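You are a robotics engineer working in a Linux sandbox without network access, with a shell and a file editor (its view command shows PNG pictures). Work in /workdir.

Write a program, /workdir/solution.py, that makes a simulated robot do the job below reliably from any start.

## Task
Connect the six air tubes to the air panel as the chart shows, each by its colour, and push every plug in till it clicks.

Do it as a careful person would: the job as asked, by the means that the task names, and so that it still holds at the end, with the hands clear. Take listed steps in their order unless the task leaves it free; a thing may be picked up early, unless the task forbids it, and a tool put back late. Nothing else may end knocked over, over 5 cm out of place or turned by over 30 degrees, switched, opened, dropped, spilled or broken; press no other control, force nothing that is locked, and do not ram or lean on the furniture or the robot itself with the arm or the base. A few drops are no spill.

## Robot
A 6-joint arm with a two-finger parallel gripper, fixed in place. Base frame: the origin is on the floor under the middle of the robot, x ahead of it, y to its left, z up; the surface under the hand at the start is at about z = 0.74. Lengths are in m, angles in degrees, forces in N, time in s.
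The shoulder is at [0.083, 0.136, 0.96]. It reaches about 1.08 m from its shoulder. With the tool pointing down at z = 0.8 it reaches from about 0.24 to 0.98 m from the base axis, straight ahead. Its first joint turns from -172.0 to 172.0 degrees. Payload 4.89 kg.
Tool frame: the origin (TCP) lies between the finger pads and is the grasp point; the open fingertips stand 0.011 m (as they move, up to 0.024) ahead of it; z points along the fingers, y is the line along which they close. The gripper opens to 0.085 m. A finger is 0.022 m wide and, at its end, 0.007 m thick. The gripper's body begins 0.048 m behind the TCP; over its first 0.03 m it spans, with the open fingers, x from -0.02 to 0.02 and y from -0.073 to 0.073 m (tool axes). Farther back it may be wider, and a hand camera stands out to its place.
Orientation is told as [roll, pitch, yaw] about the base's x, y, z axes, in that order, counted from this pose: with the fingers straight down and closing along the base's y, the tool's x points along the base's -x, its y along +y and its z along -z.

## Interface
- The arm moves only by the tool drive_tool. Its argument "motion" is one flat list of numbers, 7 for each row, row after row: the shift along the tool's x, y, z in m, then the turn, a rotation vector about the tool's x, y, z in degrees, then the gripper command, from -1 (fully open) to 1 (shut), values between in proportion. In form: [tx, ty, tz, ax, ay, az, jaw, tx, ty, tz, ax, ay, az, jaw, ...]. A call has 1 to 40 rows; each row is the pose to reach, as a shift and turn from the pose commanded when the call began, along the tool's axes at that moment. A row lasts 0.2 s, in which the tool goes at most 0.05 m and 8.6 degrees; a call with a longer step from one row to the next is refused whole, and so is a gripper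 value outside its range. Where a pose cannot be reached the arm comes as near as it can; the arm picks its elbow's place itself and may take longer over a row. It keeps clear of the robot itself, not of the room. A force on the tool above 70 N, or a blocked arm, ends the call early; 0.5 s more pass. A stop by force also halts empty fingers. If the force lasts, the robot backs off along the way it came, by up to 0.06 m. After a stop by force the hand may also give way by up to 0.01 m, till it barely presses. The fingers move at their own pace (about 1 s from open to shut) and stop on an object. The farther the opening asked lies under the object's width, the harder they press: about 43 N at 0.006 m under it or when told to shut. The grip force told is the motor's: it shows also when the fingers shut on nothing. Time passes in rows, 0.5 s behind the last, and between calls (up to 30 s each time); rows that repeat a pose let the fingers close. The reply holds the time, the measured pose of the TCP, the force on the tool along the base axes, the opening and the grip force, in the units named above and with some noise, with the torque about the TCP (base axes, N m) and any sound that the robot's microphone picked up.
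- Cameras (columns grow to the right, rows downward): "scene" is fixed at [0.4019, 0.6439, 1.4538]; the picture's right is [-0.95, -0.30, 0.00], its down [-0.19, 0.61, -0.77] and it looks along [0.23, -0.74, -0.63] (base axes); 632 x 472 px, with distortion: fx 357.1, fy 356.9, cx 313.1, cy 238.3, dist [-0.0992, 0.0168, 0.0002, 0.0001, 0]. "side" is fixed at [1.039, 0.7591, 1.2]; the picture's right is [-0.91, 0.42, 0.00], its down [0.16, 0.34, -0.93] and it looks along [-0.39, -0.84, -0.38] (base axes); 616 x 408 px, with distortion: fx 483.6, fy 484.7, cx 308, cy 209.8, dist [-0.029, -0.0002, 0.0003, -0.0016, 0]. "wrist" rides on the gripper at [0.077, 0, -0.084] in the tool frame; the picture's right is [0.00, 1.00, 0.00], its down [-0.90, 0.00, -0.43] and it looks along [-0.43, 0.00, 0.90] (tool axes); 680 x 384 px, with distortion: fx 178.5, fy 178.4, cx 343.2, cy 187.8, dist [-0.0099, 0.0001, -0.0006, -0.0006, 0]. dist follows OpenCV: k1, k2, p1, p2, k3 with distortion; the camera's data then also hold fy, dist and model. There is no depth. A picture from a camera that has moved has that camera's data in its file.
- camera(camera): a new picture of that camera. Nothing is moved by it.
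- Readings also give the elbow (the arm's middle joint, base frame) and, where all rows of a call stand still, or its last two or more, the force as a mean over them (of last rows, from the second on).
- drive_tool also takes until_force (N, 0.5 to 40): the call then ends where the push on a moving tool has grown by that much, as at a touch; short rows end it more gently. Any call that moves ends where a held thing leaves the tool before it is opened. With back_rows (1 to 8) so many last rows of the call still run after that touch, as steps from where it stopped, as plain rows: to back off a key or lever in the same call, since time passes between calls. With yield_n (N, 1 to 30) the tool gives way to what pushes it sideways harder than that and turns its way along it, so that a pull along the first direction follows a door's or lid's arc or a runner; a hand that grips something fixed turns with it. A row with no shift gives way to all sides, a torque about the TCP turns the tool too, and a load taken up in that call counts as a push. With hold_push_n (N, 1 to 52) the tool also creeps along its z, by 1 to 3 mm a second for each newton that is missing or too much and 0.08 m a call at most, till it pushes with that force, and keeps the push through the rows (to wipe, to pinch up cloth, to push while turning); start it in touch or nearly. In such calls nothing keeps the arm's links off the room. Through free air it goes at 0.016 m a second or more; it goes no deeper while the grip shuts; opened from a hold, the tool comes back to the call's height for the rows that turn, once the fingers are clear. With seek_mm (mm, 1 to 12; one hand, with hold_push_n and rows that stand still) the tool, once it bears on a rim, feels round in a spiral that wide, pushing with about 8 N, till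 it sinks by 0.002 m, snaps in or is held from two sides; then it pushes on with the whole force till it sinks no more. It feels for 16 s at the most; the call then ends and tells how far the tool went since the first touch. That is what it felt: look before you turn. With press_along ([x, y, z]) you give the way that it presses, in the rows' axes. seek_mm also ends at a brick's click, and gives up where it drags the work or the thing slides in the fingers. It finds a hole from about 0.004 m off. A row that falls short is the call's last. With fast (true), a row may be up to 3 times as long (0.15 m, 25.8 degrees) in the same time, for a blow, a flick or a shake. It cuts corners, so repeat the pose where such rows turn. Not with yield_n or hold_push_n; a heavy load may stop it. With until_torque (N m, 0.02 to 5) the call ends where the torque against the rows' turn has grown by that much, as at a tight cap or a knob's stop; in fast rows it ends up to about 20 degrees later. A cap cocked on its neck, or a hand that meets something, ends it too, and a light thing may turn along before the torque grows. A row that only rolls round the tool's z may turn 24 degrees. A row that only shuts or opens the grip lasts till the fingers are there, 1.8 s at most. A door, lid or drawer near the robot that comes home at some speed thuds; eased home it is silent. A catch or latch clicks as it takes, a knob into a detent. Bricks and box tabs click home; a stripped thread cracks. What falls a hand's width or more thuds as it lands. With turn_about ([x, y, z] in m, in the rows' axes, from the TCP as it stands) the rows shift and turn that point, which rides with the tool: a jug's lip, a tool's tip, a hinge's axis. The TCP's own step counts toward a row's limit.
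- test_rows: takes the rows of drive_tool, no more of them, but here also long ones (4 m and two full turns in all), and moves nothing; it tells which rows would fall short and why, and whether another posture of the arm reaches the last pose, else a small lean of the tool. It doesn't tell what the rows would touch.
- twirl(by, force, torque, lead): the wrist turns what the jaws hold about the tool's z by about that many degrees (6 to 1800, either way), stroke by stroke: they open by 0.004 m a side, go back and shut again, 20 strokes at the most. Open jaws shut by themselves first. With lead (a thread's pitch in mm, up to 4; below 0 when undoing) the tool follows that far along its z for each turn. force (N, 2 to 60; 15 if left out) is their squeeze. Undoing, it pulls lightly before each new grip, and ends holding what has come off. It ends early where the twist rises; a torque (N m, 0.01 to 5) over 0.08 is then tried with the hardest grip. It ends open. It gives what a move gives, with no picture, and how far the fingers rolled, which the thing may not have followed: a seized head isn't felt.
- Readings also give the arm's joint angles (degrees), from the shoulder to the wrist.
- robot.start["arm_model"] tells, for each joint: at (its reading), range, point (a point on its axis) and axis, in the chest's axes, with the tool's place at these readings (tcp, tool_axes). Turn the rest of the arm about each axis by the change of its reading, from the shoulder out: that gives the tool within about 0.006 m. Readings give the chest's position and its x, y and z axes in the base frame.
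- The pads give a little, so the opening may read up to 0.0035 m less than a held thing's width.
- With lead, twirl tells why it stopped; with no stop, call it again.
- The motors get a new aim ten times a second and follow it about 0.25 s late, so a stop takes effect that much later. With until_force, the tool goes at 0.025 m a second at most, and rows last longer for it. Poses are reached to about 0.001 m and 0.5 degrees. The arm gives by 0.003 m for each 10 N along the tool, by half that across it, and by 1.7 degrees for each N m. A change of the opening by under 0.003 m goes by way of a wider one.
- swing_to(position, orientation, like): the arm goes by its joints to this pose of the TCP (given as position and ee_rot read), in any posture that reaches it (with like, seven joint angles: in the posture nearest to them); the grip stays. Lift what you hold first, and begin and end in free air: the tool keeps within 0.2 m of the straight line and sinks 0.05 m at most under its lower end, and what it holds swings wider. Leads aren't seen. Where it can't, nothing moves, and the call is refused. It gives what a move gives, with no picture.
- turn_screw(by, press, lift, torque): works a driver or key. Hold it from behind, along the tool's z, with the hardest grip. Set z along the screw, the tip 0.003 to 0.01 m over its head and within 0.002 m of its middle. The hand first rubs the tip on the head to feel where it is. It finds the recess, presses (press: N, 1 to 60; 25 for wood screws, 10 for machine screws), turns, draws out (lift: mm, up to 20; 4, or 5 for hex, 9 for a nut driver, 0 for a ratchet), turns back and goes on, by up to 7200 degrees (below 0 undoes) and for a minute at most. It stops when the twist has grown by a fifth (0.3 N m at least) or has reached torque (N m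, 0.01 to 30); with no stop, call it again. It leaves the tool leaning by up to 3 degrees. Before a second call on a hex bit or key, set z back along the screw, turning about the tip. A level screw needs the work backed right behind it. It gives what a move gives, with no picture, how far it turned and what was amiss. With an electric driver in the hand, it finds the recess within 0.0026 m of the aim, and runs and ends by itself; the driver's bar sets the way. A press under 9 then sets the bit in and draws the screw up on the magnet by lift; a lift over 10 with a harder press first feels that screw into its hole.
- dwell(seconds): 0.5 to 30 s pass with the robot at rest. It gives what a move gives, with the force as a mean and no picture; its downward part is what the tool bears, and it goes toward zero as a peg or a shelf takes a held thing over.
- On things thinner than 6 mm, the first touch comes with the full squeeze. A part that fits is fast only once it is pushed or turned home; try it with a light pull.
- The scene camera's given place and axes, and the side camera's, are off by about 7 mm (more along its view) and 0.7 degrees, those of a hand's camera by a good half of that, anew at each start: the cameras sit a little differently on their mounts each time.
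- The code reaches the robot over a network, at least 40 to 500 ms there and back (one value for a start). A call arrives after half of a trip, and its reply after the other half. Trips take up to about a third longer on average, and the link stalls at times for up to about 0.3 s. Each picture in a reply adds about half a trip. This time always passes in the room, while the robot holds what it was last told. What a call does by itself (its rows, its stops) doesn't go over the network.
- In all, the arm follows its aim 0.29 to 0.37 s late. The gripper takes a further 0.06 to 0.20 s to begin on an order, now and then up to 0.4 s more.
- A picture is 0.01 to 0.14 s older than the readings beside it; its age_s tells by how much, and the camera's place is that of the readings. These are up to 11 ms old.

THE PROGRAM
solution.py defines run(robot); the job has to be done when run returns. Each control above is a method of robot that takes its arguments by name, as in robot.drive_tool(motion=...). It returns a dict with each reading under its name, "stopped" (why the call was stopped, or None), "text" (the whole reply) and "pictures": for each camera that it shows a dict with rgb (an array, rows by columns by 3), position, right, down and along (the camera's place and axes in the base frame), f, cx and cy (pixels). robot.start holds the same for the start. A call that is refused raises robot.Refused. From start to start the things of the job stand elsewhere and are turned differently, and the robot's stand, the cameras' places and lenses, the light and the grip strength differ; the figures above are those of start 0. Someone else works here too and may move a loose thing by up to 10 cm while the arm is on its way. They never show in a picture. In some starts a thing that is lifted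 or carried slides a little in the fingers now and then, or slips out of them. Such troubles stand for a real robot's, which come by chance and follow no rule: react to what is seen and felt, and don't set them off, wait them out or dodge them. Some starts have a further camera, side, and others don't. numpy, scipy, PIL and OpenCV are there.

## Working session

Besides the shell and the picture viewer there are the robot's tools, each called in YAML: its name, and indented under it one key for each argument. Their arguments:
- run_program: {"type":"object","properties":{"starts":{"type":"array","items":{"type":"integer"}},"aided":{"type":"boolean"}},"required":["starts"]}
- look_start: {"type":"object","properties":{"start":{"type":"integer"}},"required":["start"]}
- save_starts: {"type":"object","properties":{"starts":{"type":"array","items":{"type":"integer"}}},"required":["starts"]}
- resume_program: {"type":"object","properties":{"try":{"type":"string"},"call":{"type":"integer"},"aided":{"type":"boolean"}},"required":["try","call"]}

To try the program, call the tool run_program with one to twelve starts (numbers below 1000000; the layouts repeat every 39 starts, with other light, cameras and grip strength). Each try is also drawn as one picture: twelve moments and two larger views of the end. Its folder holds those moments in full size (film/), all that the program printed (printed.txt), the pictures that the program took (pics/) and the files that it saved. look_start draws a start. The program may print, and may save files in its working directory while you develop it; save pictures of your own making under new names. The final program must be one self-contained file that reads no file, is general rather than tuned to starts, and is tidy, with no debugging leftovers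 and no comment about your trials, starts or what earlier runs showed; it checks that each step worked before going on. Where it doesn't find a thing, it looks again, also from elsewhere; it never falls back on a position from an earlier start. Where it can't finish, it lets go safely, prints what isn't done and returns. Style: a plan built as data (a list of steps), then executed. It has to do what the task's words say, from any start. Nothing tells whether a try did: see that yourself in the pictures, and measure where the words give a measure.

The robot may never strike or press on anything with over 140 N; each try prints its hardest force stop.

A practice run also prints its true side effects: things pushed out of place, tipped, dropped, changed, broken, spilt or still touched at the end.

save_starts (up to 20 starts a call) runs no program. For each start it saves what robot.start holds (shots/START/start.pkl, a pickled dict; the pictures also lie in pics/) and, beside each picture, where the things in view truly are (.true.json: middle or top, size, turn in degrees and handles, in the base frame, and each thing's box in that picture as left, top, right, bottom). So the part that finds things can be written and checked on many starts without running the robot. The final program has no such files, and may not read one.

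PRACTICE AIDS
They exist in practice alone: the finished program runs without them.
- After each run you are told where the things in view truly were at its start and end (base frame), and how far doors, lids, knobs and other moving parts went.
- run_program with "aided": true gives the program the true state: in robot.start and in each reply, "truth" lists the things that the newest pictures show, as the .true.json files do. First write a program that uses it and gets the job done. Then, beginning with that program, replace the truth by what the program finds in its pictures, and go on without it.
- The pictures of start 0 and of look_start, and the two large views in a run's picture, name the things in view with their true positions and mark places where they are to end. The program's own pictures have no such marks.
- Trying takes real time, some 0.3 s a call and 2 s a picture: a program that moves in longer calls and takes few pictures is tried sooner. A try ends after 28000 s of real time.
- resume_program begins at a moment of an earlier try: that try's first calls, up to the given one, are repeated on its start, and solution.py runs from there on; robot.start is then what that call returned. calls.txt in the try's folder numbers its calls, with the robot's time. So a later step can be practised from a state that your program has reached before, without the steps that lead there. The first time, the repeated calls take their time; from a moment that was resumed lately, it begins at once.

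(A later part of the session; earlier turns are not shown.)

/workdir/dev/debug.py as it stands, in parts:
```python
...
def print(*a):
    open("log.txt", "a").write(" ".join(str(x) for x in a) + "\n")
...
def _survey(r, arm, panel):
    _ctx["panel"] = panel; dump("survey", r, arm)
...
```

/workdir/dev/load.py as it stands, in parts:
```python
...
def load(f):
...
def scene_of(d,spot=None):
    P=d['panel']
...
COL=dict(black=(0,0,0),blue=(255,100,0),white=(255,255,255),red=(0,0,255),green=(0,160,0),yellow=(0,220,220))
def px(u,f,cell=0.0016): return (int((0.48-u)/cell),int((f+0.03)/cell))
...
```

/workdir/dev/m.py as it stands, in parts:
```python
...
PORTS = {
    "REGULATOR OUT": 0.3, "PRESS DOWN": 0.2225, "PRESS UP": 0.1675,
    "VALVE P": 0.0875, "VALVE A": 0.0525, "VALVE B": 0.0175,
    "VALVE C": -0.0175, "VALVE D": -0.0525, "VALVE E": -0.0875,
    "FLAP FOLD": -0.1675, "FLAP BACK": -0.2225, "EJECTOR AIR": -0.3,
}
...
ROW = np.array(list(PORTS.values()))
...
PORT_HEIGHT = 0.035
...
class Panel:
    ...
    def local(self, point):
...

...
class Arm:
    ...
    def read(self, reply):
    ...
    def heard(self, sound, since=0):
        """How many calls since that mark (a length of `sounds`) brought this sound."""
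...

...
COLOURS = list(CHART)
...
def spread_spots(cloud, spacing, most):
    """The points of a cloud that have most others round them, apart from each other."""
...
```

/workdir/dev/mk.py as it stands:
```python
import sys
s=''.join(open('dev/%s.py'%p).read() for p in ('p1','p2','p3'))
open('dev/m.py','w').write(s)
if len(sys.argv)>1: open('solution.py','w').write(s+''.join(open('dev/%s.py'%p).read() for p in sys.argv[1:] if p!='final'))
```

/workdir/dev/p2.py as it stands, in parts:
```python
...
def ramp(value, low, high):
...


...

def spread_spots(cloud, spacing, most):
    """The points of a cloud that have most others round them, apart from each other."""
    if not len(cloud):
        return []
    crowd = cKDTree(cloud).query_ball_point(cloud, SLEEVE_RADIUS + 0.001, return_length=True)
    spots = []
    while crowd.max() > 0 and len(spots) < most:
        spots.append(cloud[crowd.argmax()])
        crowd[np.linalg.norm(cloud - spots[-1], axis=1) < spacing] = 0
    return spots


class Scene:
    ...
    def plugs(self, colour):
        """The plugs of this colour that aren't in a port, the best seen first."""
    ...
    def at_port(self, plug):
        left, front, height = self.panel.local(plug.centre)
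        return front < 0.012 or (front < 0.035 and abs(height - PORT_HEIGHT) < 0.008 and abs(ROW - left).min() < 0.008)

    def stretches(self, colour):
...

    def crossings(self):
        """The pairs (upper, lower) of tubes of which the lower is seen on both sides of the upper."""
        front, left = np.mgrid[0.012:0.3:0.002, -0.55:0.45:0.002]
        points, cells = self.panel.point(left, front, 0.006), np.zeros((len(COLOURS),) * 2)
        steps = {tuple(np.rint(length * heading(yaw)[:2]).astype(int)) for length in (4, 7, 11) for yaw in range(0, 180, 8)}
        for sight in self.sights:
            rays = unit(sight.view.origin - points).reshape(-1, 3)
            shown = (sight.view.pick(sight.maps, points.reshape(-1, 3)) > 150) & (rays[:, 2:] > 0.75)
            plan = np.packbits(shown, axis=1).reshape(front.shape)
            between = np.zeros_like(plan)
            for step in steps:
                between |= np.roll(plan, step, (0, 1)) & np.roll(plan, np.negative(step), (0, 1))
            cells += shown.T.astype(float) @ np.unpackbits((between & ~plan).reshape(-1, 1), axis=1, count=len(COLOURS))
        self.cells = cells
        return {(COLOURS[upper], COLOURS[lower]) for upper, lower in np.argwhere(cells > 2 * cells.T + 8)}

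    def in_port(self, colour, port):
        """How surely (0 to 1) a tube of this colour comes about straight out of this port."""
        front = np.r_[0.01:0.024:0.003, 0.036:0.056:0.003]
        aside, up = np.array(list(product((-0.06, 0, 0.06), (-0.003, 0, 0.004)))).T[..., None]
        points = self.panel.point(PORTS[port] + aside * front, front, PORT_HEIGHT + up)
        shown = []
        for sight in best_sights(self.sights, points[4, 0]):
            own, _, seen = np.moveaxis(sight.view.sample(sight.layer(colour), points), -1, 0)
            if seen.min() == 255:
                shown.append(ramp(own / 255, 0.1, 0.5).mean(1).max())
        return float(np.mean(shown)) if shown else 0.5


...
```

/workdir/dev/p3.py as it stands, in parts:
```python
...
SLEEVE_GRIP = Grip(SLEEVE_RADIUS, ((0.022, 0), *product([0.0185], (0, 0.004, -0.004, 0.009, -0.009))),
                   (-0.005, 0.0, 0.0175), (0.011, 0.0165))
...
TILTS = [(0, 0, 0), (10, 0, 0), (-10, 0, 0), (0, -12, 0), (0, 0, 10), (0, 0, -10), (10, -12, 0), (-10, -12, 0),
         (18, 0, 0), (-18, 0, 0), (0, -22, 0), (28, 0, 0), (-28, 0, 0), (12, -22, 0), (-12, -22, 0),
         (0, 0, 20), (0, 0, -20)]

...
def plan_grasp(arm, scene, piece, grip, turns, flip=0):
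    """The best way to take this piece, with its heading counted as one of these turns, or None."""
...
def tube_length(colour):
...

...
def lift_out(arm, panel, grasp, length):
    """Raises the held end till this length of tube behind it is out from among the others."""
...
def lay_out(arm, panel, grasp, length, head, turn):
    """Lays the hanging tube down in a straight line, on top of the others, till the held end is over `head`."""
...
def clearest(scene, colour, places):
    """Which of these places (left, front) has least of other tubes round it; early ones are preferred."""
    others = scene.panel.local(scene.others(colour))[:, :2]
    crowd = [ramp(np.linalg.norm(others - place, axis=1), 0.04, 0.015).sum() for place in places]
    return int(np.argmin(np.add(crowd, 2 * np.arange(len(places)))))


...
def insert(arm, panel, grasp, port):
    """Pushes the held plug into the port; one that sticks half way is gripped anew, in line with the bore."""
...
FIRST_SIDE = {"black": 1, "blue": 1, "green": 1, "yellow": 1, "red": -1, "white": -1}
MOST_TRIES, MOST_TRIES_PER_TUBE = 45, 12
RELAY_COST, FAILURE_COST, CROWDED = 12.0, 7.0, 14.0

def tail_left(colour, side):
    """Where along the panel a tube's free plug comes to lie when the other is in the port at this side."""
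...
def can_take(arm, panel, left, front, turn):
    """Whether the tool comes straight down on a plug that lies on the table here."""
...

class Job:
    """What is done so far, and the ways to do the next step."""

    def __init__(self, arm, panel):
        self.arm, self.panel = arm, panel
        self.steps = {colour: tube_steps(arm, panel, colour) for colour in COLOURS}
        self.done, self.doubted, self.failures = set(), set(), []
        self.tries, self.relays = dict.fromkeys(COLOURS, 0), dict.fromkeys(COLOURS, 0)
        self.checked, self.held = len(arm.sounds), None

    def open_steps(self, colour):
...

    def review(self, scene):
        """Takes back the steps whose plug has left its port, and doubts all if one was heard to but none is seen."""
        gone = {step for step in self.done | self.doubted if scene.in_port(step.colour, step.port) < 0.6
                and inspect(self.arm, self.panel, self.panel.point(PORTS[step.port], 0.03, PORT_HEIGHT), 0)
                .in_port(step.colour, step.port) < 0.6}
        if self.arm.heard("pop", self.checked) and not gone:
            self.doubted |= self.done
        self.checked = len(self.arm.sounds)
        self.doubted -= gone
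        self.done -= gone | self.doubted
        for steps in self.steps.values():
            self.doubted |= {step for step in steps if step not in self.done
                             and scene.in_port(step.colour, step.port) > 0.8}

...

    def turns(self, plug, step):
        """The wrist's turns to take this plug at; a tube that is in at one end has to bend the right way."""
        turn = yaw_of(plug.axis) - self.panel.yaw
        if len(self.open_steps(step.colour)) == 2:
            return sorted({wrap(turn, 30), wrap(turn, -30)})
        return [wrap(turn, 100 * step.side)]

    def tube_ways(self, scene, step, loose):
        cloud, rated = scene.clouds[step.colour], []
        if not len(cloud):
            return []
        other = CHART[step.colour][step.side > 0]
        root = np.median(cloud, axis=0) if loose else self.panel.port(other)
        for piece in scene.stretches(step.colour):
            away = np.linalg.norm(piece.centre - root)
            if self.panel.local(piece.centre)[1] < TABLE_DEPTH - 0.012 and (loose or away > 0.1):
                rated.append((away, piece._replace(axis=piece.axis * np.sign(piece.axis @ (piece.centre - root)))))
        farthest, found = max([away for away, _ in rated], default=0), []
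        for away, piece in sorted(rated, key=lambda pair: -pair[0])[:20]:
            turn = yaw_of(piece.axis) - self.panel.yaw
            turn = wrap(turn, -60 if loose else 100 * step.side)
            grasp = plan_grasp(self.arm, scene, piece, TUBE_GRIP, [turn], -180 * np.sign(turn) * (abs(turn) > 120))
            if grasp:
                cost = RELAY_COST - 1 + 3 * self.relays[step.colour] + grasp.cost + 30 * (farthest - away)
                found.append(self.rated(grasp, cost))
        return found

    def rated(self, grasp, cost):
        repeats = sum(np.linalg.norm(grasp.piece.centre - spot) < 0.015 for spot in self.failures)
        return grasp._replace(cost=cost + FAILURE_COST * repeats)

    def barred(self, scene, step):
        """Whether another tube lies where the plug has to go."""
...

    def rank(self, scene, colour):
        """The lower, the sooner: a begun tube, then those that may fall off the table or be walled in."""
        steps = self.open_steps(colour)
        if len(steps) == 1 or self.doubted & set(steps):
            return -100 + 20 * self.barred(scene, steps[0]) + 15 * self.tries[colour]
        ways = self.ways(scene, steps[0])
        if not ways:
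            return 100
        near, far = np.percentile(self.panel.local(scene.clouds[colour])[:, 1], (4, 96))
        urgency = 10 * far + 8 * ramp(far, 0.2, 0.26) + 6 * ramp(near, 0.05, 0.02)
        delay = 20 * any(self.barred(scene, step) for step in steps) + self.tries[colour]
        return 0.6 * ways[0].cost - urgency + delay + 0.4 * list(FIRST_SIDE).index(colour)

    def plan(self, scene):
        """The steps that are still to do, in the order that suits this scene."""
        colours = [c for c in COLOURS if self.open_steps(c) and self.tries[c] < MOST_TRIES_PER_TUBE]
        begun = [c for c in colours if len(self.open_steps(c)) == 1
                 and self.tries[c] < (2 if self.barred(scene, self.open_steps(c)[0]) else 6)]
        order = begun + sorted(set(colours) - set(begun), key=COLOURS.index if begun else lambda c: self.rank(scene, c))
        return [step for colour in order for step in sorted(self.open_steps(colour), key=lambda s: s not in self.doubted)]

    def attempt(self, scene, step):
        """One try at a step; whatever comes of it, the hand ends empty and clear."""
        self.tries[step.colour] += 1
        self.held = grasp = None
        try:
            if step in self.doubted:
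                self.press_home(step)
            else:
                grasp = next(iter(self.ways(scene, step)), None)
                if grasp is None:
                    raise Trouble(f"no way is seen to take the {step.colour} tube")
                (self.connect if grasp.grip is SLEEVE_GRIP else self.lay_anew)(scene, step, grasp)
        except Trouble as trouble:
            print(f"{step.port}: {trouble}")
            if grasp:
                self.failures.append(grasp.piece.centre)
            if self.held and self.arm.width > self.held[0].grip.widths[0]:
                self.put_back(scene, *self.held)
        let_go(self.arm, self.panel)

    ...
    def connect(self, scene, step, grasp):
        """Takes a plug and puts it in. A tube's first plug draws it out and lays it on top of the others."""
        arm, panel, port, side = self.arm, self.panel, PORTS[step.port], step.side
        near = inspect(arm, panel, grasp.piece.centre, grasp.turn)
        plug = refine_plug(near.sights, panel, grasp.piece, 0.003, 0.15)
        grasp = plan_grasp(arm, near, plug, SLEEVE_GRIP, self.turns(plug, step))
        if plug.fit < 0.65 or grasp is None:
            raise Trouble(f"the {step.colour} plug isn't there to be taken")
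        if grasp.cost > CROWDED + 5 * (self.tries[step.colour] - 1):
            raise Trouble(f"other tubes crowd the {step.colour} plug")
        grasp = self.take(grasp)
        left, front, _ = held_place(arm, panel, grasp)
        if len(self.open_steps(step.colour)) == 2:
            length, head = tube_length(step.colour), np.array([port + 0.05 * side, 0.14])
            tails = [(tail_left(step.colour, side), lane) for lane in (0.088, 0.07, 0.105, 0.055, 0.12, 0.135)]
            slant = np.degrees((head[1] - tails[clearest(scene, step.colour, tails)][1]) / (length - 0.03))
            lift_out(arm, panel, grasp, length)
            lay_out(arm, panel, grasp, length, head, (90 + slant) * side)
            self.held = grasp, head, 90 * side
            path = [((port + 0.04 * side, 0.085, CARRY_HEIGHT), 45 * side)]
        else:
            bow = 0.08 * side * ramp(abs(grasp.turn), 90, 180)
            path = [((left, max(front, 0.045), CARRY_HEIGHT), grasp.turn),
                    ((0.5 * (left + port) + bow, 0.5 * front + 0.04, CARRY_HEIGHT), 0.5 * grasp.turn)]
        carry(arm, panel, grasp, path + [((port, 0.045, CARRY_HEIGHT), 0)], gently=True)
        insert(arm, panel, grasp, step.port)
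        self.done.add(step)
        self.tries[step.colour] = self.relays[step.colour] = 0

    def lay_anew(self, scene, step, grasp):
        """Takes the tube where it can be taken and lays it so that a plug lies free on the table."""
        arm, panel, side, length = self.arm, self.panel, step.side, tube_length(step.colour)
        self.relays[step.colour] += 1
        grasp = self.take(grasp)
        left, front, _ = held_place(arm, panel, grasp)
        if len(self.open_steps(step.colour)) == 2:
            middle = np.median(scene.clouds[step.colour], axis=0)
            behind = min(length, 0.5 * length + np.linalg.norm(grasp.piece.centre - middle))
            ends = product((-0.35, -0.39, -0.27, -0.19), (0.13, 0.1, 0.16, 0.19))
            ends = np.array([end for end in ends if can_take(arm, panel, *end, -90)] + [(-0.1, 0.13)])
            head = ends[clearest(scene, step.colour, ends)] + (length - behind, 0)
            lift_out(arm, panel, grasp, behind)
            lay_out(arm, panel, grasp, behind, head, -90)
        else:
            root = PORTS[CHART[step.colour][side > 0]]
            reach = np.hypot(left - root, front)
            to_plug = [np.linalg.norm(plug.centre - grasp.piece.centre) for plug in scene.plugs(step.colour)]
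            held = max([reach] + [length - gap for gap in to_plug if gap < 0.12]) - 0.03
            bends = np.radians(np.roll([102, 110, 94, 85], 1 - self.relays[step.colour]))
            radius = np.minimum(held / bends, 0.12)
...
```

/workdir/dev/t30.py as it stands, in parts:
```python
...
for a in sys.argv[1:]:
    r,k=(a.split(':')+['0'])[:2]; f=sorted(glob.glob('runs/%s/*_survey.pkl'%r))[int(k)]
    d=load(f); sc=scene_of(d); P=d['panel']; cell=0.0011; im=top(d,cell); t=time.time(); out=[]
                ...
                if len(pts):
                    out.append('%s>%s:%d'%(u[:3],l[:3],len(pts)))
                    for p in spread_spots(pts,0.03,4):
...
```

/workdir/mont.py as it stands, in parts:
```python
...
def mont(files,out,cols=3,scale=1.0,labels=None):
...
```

View /workdir/view/a.png

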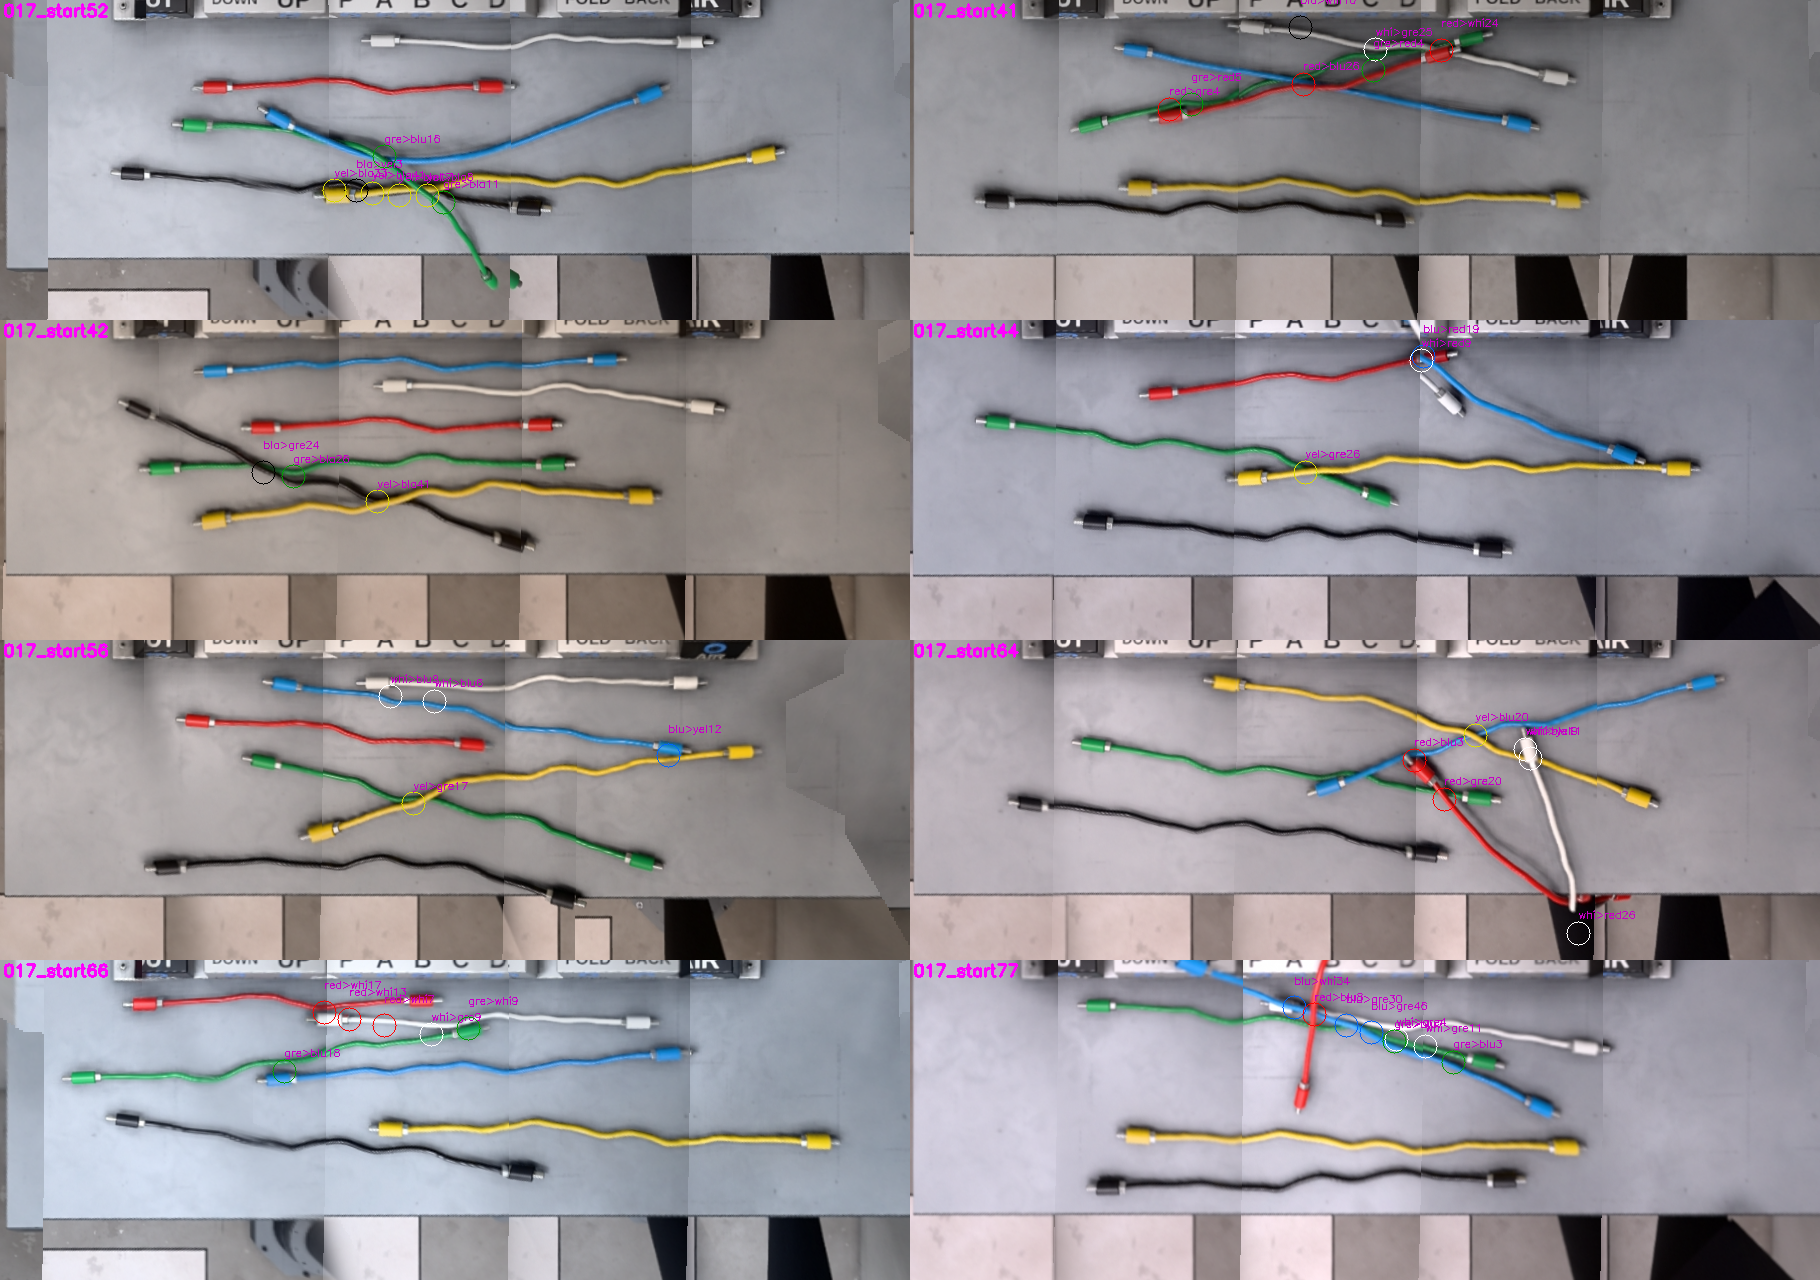

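```bash
cd /workdir && cat > dev/t31.py <<'E'
from load import *
import time
def levels(cloud):
    tree=cKDTree(cloud[:,:2]); 
    return np.array([cloud[i,2].mean() if len(i)>=8 else np.nan for i in tree.query_ball_point(cloud[:,:2],0.005)])
def covers(sc, upper, lower):
    top, under = sc.clouds[upper], sc.clouds[lower]
    if not len(top) or not len(under): return top[:0]
    tree = cKDTree(under[:, :2])
    gap, nearest = tree.query(top[:, :2])
    rise = sc.lev[upper]-sc.lev[lower][nearest]
    return top[(gap<0.006)&(rise>0.003)&(rise<0.015)]
ims=[]
for a in sys.argv[1:]:
    r,k=(a.split(':')+['0'])[:2]; f=sorted(glob.glob('runs/%s/*_survey.pkl'%r))[int(k)]
    d=load(f); sc=scene_of(d); P=d['panel']; cell=0.0011; im=top(d,cell); t=time.time(); out=[]
    sc.lev={c:levels(cl) for c,cl in sc.clouds.items()}
    for u in COLOURS:
        for l in COLOURS:
            if u!=l:
                pts=covers(sc,u,l)
                if len(pts):
                    out.append('%s>%s:%d'%(u[:3],l[:3],len(pts)))
                    for p in spread_spots(pts,0.03,4):
                        n=(np.linalg.norm(pts-p,axis=1)<0.03).sum(); q=P.local(p)
                        if n>=6:
                            cv2.circle(im,px(q[0],q[1],cell),12,COL[u],1); cv2.putText(im,'%s>%s%d'%(u[:3],l[:3],n),px(q[0],q[1]-0.016-0.01*(u<l),cell),0,0.35,(200,0,200),1)
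    print(a,out,'%.2f'%(time.time()-t)); ims.append(im[10:330])
    if 'start52' in a:
        for c in ('green','blue'):
            L=P.local(sc.clouds[c])*1000
            print(c,[(u,np.round(L[abs(L[:,0]-u)<5][:,1:].mean(0),1).tolist()) for u in range(40,200,15) if (abs(L[:,0]-u)<5).any()])
mont(ims,'view/a.png',cols=2,labels=sys.argv[1:])
E
python3 dev/t31.py 017_start52 017_start41 017_start42 017_start44 017_start56 017_start64 017_start66 017_start77
```

```text
017_start52 ['blu>gre:71', 'gre>blu:14', 'gre>yel:7', 'yel>bla:124'] 0.09
green [(40, [169.1, 18.0]), (55, [157.0, 17.0]), (70, [147.0, 14.7]), (85, [142.2, 15.1]), (130, [138.5, 2.0]), (145, [134.3, 4.1]), (160, [129.1, 4.5]), (175, [126.4, 2.8]), (190, [124.2, 2.7])]
blue [(40, [156.8, 12.7]), (70, [154.2, 11.3]), (85, [149.4, 13.6]), (100, [144.0, 12.9]), (115, [137.9, 10.6]), (130, [132.3, 8.6]), (145, [125.9, 7.3]), (160, [116.9, 7.6]), (175, [112.3, 9.0]), (190, [106.0, 5.1])]
017_start41 ['bla>whi:18', 'blu>red:27', 'whi>red:3', 'whi>gre:91', 'red>blu:228', 'red>gre:2', 'gre>bla:54'] 0.11
017_start42 ['bla>gre:21', 'gre>bla:81', 'yel>bla:55'] 0.13
017_start44 ['blu>whi:2', 'blu>yel:109', 'gre>yel:1', 'yel>gre:128'] 0.10
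017_start56 ['blu>yel:84', 'whi>blu:36', 'yel>gre:10'] 0.11
017_start64 ['blu>whi:2', 'blu>gre:33', 'whi>red:41', 'whi>yel:12', 'red>whi:4', 'red>gre:12', 'yel>blu:27'] 0.09
017_start66 ['whi>gre:34', 'red>whi:28', 'gre>blu:79'] 0.09
017_start77 ['blu>whi:1', 'blu>gre:8', 'whi>gre:25', 'red>blu:3', 'gre>blu:45'] 0.09
```

```bash
cd /workdir && cp dev/p2.py dev/p2_017.py && cp dev/p3.py dev/p3_017.py && python3 - <<'E'
import re
p=open('dev/p2.py').read()
a=p.index("    def crossings(self):"); b=p.index("    def in_port(self, colour, port):")
p=p[:a]+'''    def lying_on(self, lower, upper):
        """The points of the upper tube that rest on the lower one."""
        below, above = self.clouds[lower], self.clouds[upper]
        if not (len(below) and len(above)):
            return above[:0]
        gap, nearest = cKDTree(below[:, :2]).query(above[:, :2])
        rise = levels(above) - levels(below)[nearest]
        return above[(gap < 0.006) & (rise > 0.003) & (rise < 0.015)]

'''+p[b:]
p=p.replace('''def spread_spots(''','''def levels(cloud):
    """The tube's height at each point of its cloud; nan where that is too thin to tell."""
    columns = cKDTree(cloud[:, :2]).query_ball_point(cloud[:, :2], 0.005)
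    return np.array([cloud[column, 2].mean() if len(column) >= 8 else np.nan for column in columns])


def spread_spots(''')
p=p.replace('''        return front < 0.012 or (front < 0.035 and abs(height - PORT_HEIGHT) < 0.008 and abs(ROW - left).min() < 0.008)
''','''        return front < 0.012 or (front < 0.03 and 0.022 < height < 0.07 and abs(ROW - left).min() < 0.015)
''')
open('dev/p2.py','w').write(p)

p=open('dev/p3.py').read()
def rep(a,b):
    global p
    assert p.count(a)==1,(p.count(a),a)
    p=p.replace(a,b)
rep('''         (18, 0, 0), (-18, 0, 0), (0, -22, 0), (28, 0, 0), (-28, 0, 0), (12, -22, 0), (-12, -22, 0),
         (0, 0, 20), (0, 0, -20)]''','''         (14, 0, 0), (-14, 0, 0), (18, 0, 0), (-18, 0, 0), (0, -22, 0), (28, 0, 0), (-28, 0, 0), (12, -22, 0),
         (-12, -22, 0), (0, 0, 20), (0, 0, -20)]''')
rep('''    """Which of these places (left, front) has least of other tubes round it; early ones are preferred."""
    others = scene.panel.local(scene.others(colour))[:, :2]
    crowd = [ramp(np.linalg.norm(others - place, axis=1), 0.04, 0.015).sum() for place in places]
''','''    """Which of these places (one or more points: left, front) has least of other tubes round it;
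    early ones are preferred."""
    others = scene.panel.local(scene.others(colour))[:, :2]
    crowd = [ramp(cKDTree(np.reshape(place, (-1, 2))).query(others)[0], 0.04, 0.015).sum() for place in places]
''')
rep("RELAY_COST, FAILURE_COST, CROWDED = 12.0, 7.0, 14.0","RELAY_COST, FAILURE_COST, CROWDED = 12.0, 10.0, 14.0\nSHORT = 0.38  # a tube up to this length springs about straight out of its first port")
rep('''class Job:''','''def first_lay(scene, step):
    """Where and at what turn the held plug is once its tube is laid down. A short tube is laid as it
    will spring, so that it sweeps nothing off the table; a long one in a clear lane along the panel."""
    length, port, side = tube_length(step.colour), PORTS[step.port], step.side
    if length < SHORT:
        return np.array([port + 0.04 * side, 0.085]), side * np.degrees(np.arccos(0.245 / length))
    tails = [(tail_left(step.colour, side), lane) for lane in (0.088, 0.07, 0.105, 0.055, 0.12, 0.135)]
    slant = np.degrees((0.14 - tails[clearest(scene, step.colour, tails)][1]) / (length - 0.03))
    return np.array([port + 0.05 * side, 0.14]), side * (90 + slant)


class Job:''')
rep("self.done, self.doubted, self.failures = set(), set(), []","self.done, self.doubted, self.pulled, self.failures = set(), set(), set(), []")
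a=p.index("    def review(self, scene):"); b=p.index("    def turns(self, plug, step):")
p=p[:a]+'''    def is_loose(self, colour):
        return len(self.open_steps(colour)) == 2

    def review(self, scene):
        """Marks for a check by touch the plugs that aren't seen in their ports (all, if one was heard
        to come out and none is missed) and those that stand in a port without a click."""
        shown = {step: scene.in_port(step.colour, step.port) for steps in self.steps.values() for step in steps}
        missed = {step for step in self.done if shown[step] < 0.5}
        if self.arm.heard("pop", self.checked):
            self.doubted |= missed or self.done
        self.checked = len(self.arm.sounds)
        self.doubted |= missed - self.pulled
        self.done -= self.doubted
        self.doubted |= {step for step in shown if step not in self.done and shown[step] > 0.8}

    def ways(self, scene, step):
        """Grasps that bring this step on, the best first: by a plug, or by the tube to lay it anew."""
        found = []
        for plug in scene.plugs(step.colour)[:3]:
            grasp = plan_grasp(self.arm, scene, plug, SLEEVE_GRIP, self.turns(plug, step))
            if grasp:
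                cost = min(grasp.cost, CROWDED) + 50 * max(0, 0.85 - plug.fit) + self.failed_at(plug)
                found.append(grasp._replace(cost=cost))
        if min([grasp.cost for grasp in found], default=np.inf) > RELAY_COST:
            found += self.tube_ways(scene, step)
        if self.is_loose(step.colour):
            found = self.with_riders(scene, step.colour, found)
        return sorted(found, key=lambda grasp: grasp.cost)

    def with_riders(self, scene, colour, grasps):
        """The grasps, each dearer by how high it would take a loose tube that lies on this one."""
        riders = [scene.lying_on(colour, other) for other in COLOURS if other != colour and self.is_loose(other)]
        riders = [rider for rider in riders if len(rider) >= 12]
        rated = []
        for grasp in grasps:
            free = min([np.median(np.linalg.norm(rider - grasp.piece.centre, axis=1)) for rider in riders], default=1)
            rated.append(grasp._replace(cost=grasp.cost + 40 * max(0, tube_length(colour) - free - 0.12)))
        return rated

'''+p[b:]
rep('''        if len(self.open_steps(step.colour)) == 2:
            return sorted(''','''        if self.is_loose(step.colour):
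            return sorted(''')
rep('''    def tube_ways(self, scene, step, loose):
        cloud, rated = scene.clouds[step.colour], []
''','''    def tube_ways(self, scene, step):
        """Grasps on the tube itself; the nearer to a free end, the better."""
        cloud, loose, rated = scene.clouds[step.colour], self.is_loose(step.colour), []
''')
rep('''                found.append(self.rated(grasp, cost))
        return found

    def rated(self, grasp, cost):
        repeats = sum(np.linalg.norm(grasp.piece.centre - spot) < 0.015 for spot in self.failures)
        return grasp._replace(cost=cost + FAILURE_COST * repeats)
''','''                found.append(grasp._replace(cost=cost + self.failed_at(piece)))
        return found

    def failed_at(self, piece):
        """The cost of the tries that have failed at this piece."""
        return FAILURE_COST * sum(np.linalg.norm(piece.centre - spot) < 0.015 for spot in self.failures)
''')
a=p.index("    def rank(self, scene, colour):"); b=p.index("    def attempt(self, scene, step):")
p=p[:a]+'''    def rank(self, scene, colour):
        """The lower, the sooner: tubes that hang off the table, those that loops would wall in, the outer ones."""
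        steps = self.open_steps(colour)
        ways = self.ways(scene, steps[0])
        if not ways:
            return 100 + self.tries[colour]
        near, far = np.percentile(self.panel.local(scene.clouds[colour])[:, 1], (4, 96))
        urgency = max(24 * ramp(far, 0.275, 0.295), 16 * ramp(near, 0.065, 0.045), 8 * ramp(far, 0.2, 0.26))
        urgency = (urgency + 10 * far + 4 * ramp(near, 0.045, 0.02)) * self.is_loose(colour)
        delay = 20 * any(self.barred(scene, step) for step in steps) + 2 * self.tries[colour]
        return 0.6 * ways[0].cost - urgency + delay + 0.4 * list(FIRST_SIDE).index(colour)

    def plan(self, scene):
        """The steps that are still to do, in the order that suits this scene: checks, a begun tube, the rest."""
        colours = [c for c in COLOURS if self.open_steps(c) and self.tries[c] < MOST_TRIES_PER_TUBE]
        begun = [c for c in colours if not self.is_loose(c)
                 and self.tries[c] < (2 if self.barred(scene, self.open_steps(c)[0]) else 6)]
        rest = [c for c in colours if c not in begun]
        if not (begun or self.doubted):
            rest.sort(key=lambda colour: self.rank(scene, colour))
        steps = [step for colour in begun + rest for step in self.open_steps(colour)]
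        return sorted(steps, key=lambda step: step not in self.doubted)

'''+p[b:]
rep('''        if plug.fit < 0.65 or grasp is None:''','''        if plug.fit < 0.7 or grasp is None:''')
rep("if grasp.cost > CROWDED + 5 * (self.tries[step.colour] - 1):","if grasp.cost > CROWDED + self.failed_at(plug):")
a=p.index("        if len(self.open_steps(step.colour)) == 2:\n            length, head"); b=p.index("            path = [((port + 0.04 * side, 0.085")
p=p[:a]+'''        if self.is_loose(step.colour):
            lift_out(arm, panel, grasp, tube_length(step.colour))
            lay_out(arm, panel, grasp, tube_length(step.colour), *first_lay(scene, step))
            self.held = grasp, np.array([port + 0.05 * side, 0.14]), 90 * side
'''+p[b:]
rep('''        self.done.add(step)
        self.tries[step.colour] = self.relays''','''        self.done.add(step)
        self.pulled.discard(step)
        self.tries[step.colour] = self.relays''')
rep('''        if len(self.open_steps(step.colour)) == 2:
            middle =''','''        if self.is_loose(step.colour):
            middle =''')
rep('''            ends = product((-0.35, -0.39, -0.27, -0.19), (0.13, 0.1, 0.16, 0.19))
            ends = np.array([end for end in ends if can_take(arm, panel, *end, -90)] + [(-0.1, 0.13)])
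            head = ends[clearest(scene, step.colour, ends)] + (length - behind, 0)
''','''            ends = product((-0.37, -0.42, -0.3, -0.2, -0.1), (0.13, 0.1, 0.16, 0.19, 0.215))
            ends = [end for end in ends if can_take(arm, panel, *end, -90)] + [(0.0, 0.19)]
            lanes = [np.linspace(end, np.add(end, (length, 0)), 20) for end in ends]
            head = np.add(ends[clearest(scene, step.colour, lanes)], (length - behind, 0))
''')
rep('''            insert(arm, panel, grasp, step.port)
        self.done.add(step)
''','''            insert(arm, panel, grasp, step.port)
        self.done.add(step)
        self.pulled.add(step)
        self.tries[step.colour] -= 1
''')
open('dev/p3.py','w').write(p)
E
python3 dev/mk.py debug && for r in 41 42 44 52 56 64 66 77; do python3 dev/t22.py 017_start$r:0 | cut -c1-190; done
```

```text
017_start41:0 ['bl:OUT', 'bl:P', 'gr:C', 'gr:BACK', 'wh:A', 'wh:UP', 'bl:DOWN', 'bl:B', 're:FOLD', 're:E', 'ye:D', 'ye:AIR'] 2.6s
   black rank -22.3 [('P', '0.0', '[384.8 205.8   5.9]', 88, '[0. 0.]'), ('P', '4.8', '[-52.2 226.9   6. ]', -94, '[0. 0.]')]
   blue rank -15.8 [('P', '4.7', '[-189.7  118.7    6.1]', -101, '[0. 0.]'), ('P', '5.6', '[232.6  36.1   6.6]', 79, '[-10.   0.]')]
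   white rank -18.7 [('P', '0.0', '[-232.1   66.5    7.7]', -101, '[0. 0.]'), ('P', '16.1', '[-141.2   41.7    8.4]', 69, '[-10.   0.]')]
   red rank -15.1 [('P', '3.1', '[193.8 110.5   6.5]', 100, '[0. 0.]'), ('P', '3.2', '[-102.7   40.7   17.6]', 106, '[-10.  -14.9]')]
   green rank -20.3 [('P', '0.0', '[282.2 120.    6. ]', 104, '[0. 0.]'), ('P', '14.0', '[-137.    23.1    9.3]', -75, '[18.  10.5]')]
   yellow rank -2.0 [('P', '0.0', '[-244.5  204.4    6.1]', -91, '[0. 0.]'), ('P', '0.5', '[227.6 191.1   5.8]', 89, '[0. 0.]')]
017_start42:0 ['bl:DOWN', 'bl:B', 'wh:A', 'wh:UP', 'bl:OUT', 'bl:P', 'ye:D', 'ye:AIR', 'gr:C', 'gr:BACK', 're:FOLD', 're:E'] 2.6s
   black rank -3.1 [('P', '5.6', '[327.1  79.5   7.5]', 65, '[0.  6.7]'), ('P', '8.1', '[-82.8 229.8   6. ]', -107, '[0. 0.]')]
   blue rank -18.9 [('P', '1.6', '[244.3  37.    6.3]', 93, '[-10.   0.]'), ('P', '2.3', '[-185.    24.4    7.2]', -87, '[14.  0.]')]
   white rank -10.0 [('P', '0.0', '[-293.6   78.2    8.5]', -89, '[0.  4.8]'), ('P', '0.0', '[46.7 54.1  8.1]', 91, '[ 0.  -5.7]')]
   red rank 0.5 [('P', '0.0', '[191.  100.8   6. ]', 90, '[0. 0.]'), ('P', '0.0', '[-113.    99.     7.4]', -85, '[0. 0.]')]
   green rank -0.3 [('P', '0.8', '[-127.4  142.4    5.9]', -88, '[0. 0.]'), ('P', '8.0', '[301.9 146.5   5.9]', 92, '[0. 0.]')]
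   yellow rank -1.7 [('P', '0.0', '[-225.1  178.6    5.9]', -93, '[0. 0.]'), ('P', '0.0', '[245.4 205.    5.8]', 100, '[0. 0.]')]
017_start44:0 ['bl:DOWN', 'bl:B', 'wh:A', 'wh:UP', 'bl:OUT', 'bl:P', 'gr:BACK', 'gr:C', 'ye:AIR', 'ye:D', 're:FOLD', 're:E'] 2.4s
   black rank -7.9 [('P', '0.0', '[277.8 206.5   6. ]', 87, '[0. 0.]'), ('P', '0.0', '[-158.5  237.5    6.2]', -95, '[0. 0.]')]
   blue rank -20.0 [('P', '1.7', '[-304.6  130.8    6.9]', -111, '[0. 0.]')]
   white rank -17.7 [('P', '1.8', '[-113.7   73.3   14.5]', -144, '[ 0.  25.2]'), ('P', '12.8', '[-94.4  42.3  27. ]', 31, '[-14.  -16.5]')]
   red rank 0.9 [('P', '0.0', '[204.3  62.1   6.2]', 95, '[0. 0.]')]
   green rank -1.0 [('P', '0.0', '[383.5  95.    6.1]', 83, '[0. 0.]'), ('P', '10.3', '[-35.8 178.6   6.4]', -109, '[0. 0.]')]
   yellow rank 0.9 [('P', '2.1', '[105.9 156.5   7. ]', 96, '[-10.   0.]'), ('P', '12.3', '[-365.3  146.5    6.3]', -91, '[0. 0.]')]
017_start52:0 ['gr:C', 'gr:BACK', 'wh:A', 'wh:UP', 'bl:OUT', 'bl:P', 'ye:D', 'ye:AIR', 'bl:DOWN', 'bl:B', 're:FOLD', 're:E'] 2.6s
   black rank -3.0 [('P', '2.1', '[334.6 173.3   5.6]', 86, '[0. 0.]'), ('P', '7.0', '[-101.5  214.5    6.9]', -94, '[0. 0.]')]
   blue rank -0.8 [('P', '0.6', '[-235.8   85.6    6.1]', -69, '[0. 0.]'), ('P', '10.1', '[173.6 112.3   6.9]', 64, '[10.   4.3]')]
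   white rank -16.6 [('P', '2.6', '[-282.5   26.1    6.6]', -89, '[14.  -3.9]'), ('P', '6.2', '[59.8 24.7  7.4]', 87, '[-14.  -4.]')]
   red rank 0.8 [('P', '0.0', '[244.   77.6   6.6]', 90, '[0. 0.]'), ('P', '0.0', '[-61.1  77.4   6.3]', -89, '[0. 0.]')]
   green rank -25.4 [('P', '1.8', '[-68.  318.6 -16.9]', -152, '[-10.   23.1]'), ('P', '8.4', '[266.3 119.2   6.1]', 87, '[0. 0.]')]
   yellow rank -0.9 [('P', '0.0', '[-359.7  154.4    6.1]', -78, '[0. 0.]'), ('P', '1.3', '[108.6 198.2   7.1]', 93, '[0. 0.]')]
017_start56:0 ['bl:DOWN', 'bl:B', 'wh:A', 'wh:UP', 'bl:OUT', 'bl:P', 'gr:C', 'gr:BACK', 'ye:D', 'ye:AIR', 're:FOLD', 're:E'] 2.7s
   black rank -10.8 [('P', '0.0', '[295.  235.2   5.6]', 94, '[0. 0.]'), ('P', '0.3', '[-138.   270.5    5.8]', -105, '[ 0.  -0.9]')]
   blue rank -17.7 [('P', '2.7', '[-257.    99.6    6.8]', -97, '[-14.   -4.5]'), ('P', '10.7', '[166.3  29.9   6.1]', 80, '[-10.   0.]')]
   white rank -16.6 [('P', '2.3', '[-274.    26.2    7.5]', -87, '[14.  0.]'), ('P', '6.0', '[66.3 29.6  8.2]', 93, '[-10.   -7.3]')]
   red rank 0.6 [('P', '0.0', '[264.   70.7   5.9]', 85, '[0. 0.]'), ('P', '0.0', '[-40.1  97.3   6.2]', -94, '[0. 0.]')]
   green rank -5.6 [('P', '0.0', '[-224.9  228.1    6. ]', -105, '[0. 0.]'), ('P', '0.0', '[189.7 116.7   5.9]', 78, '[0. 0.]')]
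   yellow rank -0.8 [('P', '0.0', '[125.9 195.6   6.1]', 109, '[0. 0.]'), ('P', '11.4', '[-336.6  104.4    6. ]', -85, '[0. 0.]')]
017_start64:0 ['re:FOLD', 're:E', 'wh:A', 'wh:UP', 'bl:DOWN', 'bl:B', 'ye:D', 'ye:AIR', 'bl:OUT', 'bl:P', 'gr:C', 'gr:BACK'] 3.8s
   black rank -5.4 [('P', '0.0', '[346.8 164.2   5.4]', 83, '[0. 0.]'), ('P', '0.0', '[-86.5 221.3   5.6]', -98, '[0. 0.]')]
   blue rank -19.3 [('P', '2.1', '[-393.4   27.7    6.7]', -77, '[0. 0.]'), ('P', '6.7', '[ 20.2 144.    8.6]', 108, '[ 0.  -0.9]')]
   white rank -25.2 [('P', '0.2', '[-199.3  100.5   12.4]', 18, '[0.  8.4]'), ('P', '13.8', '[-271.6  328.4  -48.9]', -9, '[-28.  -63.6]')]
   red rank -25.6 [('P', '0.3', '[-82.  126.4   8.7]', 44, '[0.  4.6]')]
   green rank -0.4 [('P', '0.6', '[279.8  97.8   6.1]', 81, '[0. 0.]'), ('P', '11.3', '[-146.   158.1    5.8]', -96, '[0. 0.]')]
   yellow rank -17.8 [('P', '2.7', '[131.5  28.4   6.1]', 80, '[-10.   0.]'), ('P', '9.5', '[-320.   157.1    5.9]', -111, '[0. 0.]')]
017_start66:0 ['re:FOLD', 're:E', 'wh:A', 'wh:UP', 'bl:OUT', 'bl:P', 'gr:C', 'gr:BACK', 'bl:DOWN', 'bl:B', 'ye:D', 'ye:AIR'] 2.8s
   black rank -4.8 [('P', '0.0', '[340.5 158.1   5.6]', 81, '[0. 0.]'), ('P', '0.0', '[-92.7 218.6   6.1]', -98, '[0. 0.]')]
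   blue rank -0.8 [('P', '0.0', '[-256.3   85.2    6.1]', -86, '[0. 0.]'), ('P', '26.3', '[173.2 113.7   6.1]', 94, '[-14.   0.]')]
   white rank -14.8 [('P', '0.1', '[-222.5   49.9    8. ]', -91, '[ 0.  -5.7]'), ('P', '18.9', '[118.   48.3  10.5]', 92, '[-14.   -9.7]')]
   red rank -17.7 [('P', '1.9', '[16.7 25.3  7.1]', -89, '[10.  -4.6]')]
   green rank -3.4 [('P', '3.6', '[389.9 110.2   6.6]', 92, '[  0.  -25.8]'), ('P', '12.9', '[-37.1  59.9   6.4]', -79, '[0. 0.]')]
   yellow rank -0.7 [('P', '0.0', '[-421.1  183.4    6.6]', -92, '[0. 0.]'), ('P', '0.0', '[ 51.  169.5   6.2]', 88, '[0. 0.]')]
017_start77:0 ['re:FOLD', 're:E', 'bl:DOWN', 'bl:B', 'gr:BACK', 'gr:C', 'ye:AIR', 'ye:D', 'wh:A', 'wh:UP', 'bl:OUT', 'bl:P'] 2.4s
   black rank 12.1 [('P', '0.0', '[263.3 235.6   4.9]', 91, '[0. 0.]'), ('P', '2.9', '[-174.1  227.5    6.1]', -90, '[-10.   0.]')]
   blue rank -16.0 [('P', '8.4', '[-214.1  145.     6.4]', -116, '[0. 0.]')]
   white rank 2.9 [('P', '0.0', '[-265.3   78.3    8.7]', -98, '[ 0.  -4.6]'), ('P', '26.1', '[75.5 29.9  8.4]', 81, '[-11.9 -10. ]')]
   red rank -19.8 [('P', '0.0', '[ 49.8 130.6   9.8]', 169, '[ 0.  17.2]')]
   green rank -16.0 [('P', '4.8', '[-150.6   94.4    6.1]', -102, '[0. 0.]'), ('P', '6.9', '[274.2  30.9   6.7]', 89, '[-10.   -3.6]')]
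   yellow rank -0.8 [('P', '0.0', '[229.8 177.8   5.6]', 86, '[0. 0.]'), ('P', '1.6', '[-242.6  190.4    6. ]', -91, '[-10.   0.]')]
```

```bash
cd /workdir && cat > dev/t32.py <<'E'
from load import *
for a in sys.argv[1:]:
    r,k=(a.split(':')+['0'])[:2]; f=sorted(glob.glob('runs/%s/*_survey.pkl'%r))[int(k)]
    d=load(f); sc=scene_of(d); P=d['panel']
    for c in COLOURS:
        cl=sc.clouds[c]
        if not len(cl): continue
        t=cKDTree(cl); n,part=connected_components(t.sparse_distance_matrix(t,0.025,output_type='coo_matrix'))
        if n>1: print(a,c,[(int((part==k).sum()),np.rint(P.local(cl[part==k]).mean(0)*1000).astype(int).tolist()) for k in range(n)])
E
python3 dev/t32.py 017_start41 017_start42 017_start44 017_start52 017_start56 017_start64 017_start66 017_start77 | cut -c1-220
```

```text
017_start41 black [(23, [-134, 34, 6]), (1037, [183, 215, 4]), (75, [52, 12, 8])]
017_start41 blue [(1039, [-103, 101, 8]), (958, [170, 50, 8])]
017_start41 white [(370, [-200, 59, 6]), (472, [9, 25, 7])]
017_start41 green [(197, [-139, 25, 11]), (256, [-24, 45, 5]), (17, [176, 96, 4]), (369, [269, 117, 6])]
017_start52 blue [(1045, [-128, 122, 7]), (537, [145, 125, 9])]
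017_start52 green [(718, [-27, 253, 3]), (485, [232, 122, 6])]
017_start56 green [(760, [-142, 203, 5]), (538, [143, 129, 5])]
017_start64 black [(15, [-197, 101, 3]), (939, [156, 189, 4])]
017_start64 green [(380, [-110, 153, 5]), (701, [201, 112, 4])]
017_start77 white [(625, [-170, 67, 8]), (114, [72, 33, 10])]
```

```bash
cd /workdir && sed -i 's/\[:, 1\], (4, 96))/[:, 1], (12, 96))/' dev/p3.py && python3 dev/mk.py debug && python3 dev/t22.py 017_start41:0 | cut -c1-100
```

```text
017_start41:0 ['gr:C', 'gr:BACK', 'wh:A', 'wh:UP', 'bl:DOWN', 'bl:B', 're:FOLD', 're:E', 'bl:OUT', '
   black rank -6.4 [('P', '0.0', '[384.8 205.8   5.9]', 88, '[0. 0.]'), ('P', '4.8', '[-52.2 226.9  
   blue rank -14.6 [('P', '4.7', '[-189.7  118.7    6.1]', -101, '[0. 0.]'), ('P', '5.6', '[232.6  3
   white rank -18.7 [('P', '0.0', '[-232.1   66.5    7.7]', -101, '[0. 0.]'), ('P', '16.1', '[-141.2
   red rank -14.3 [('P', '3.1', '[193.8 110.5   6.5]', 100, '[0. 0.]'), ('P', '3.2', '[-102.7   40.7
   green rank -19.5 [('P', '0.0', '[282.2 120.    6. ]', 104, '[0. 0.]'), ('P', '14.0', '[-137.    2
   yellow rank -2.0 [('P', '0.0', '[-244.5  204.4    6.1]', -91, '[0. 0.]'), ('P', '0.5', '[227.6 19
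```

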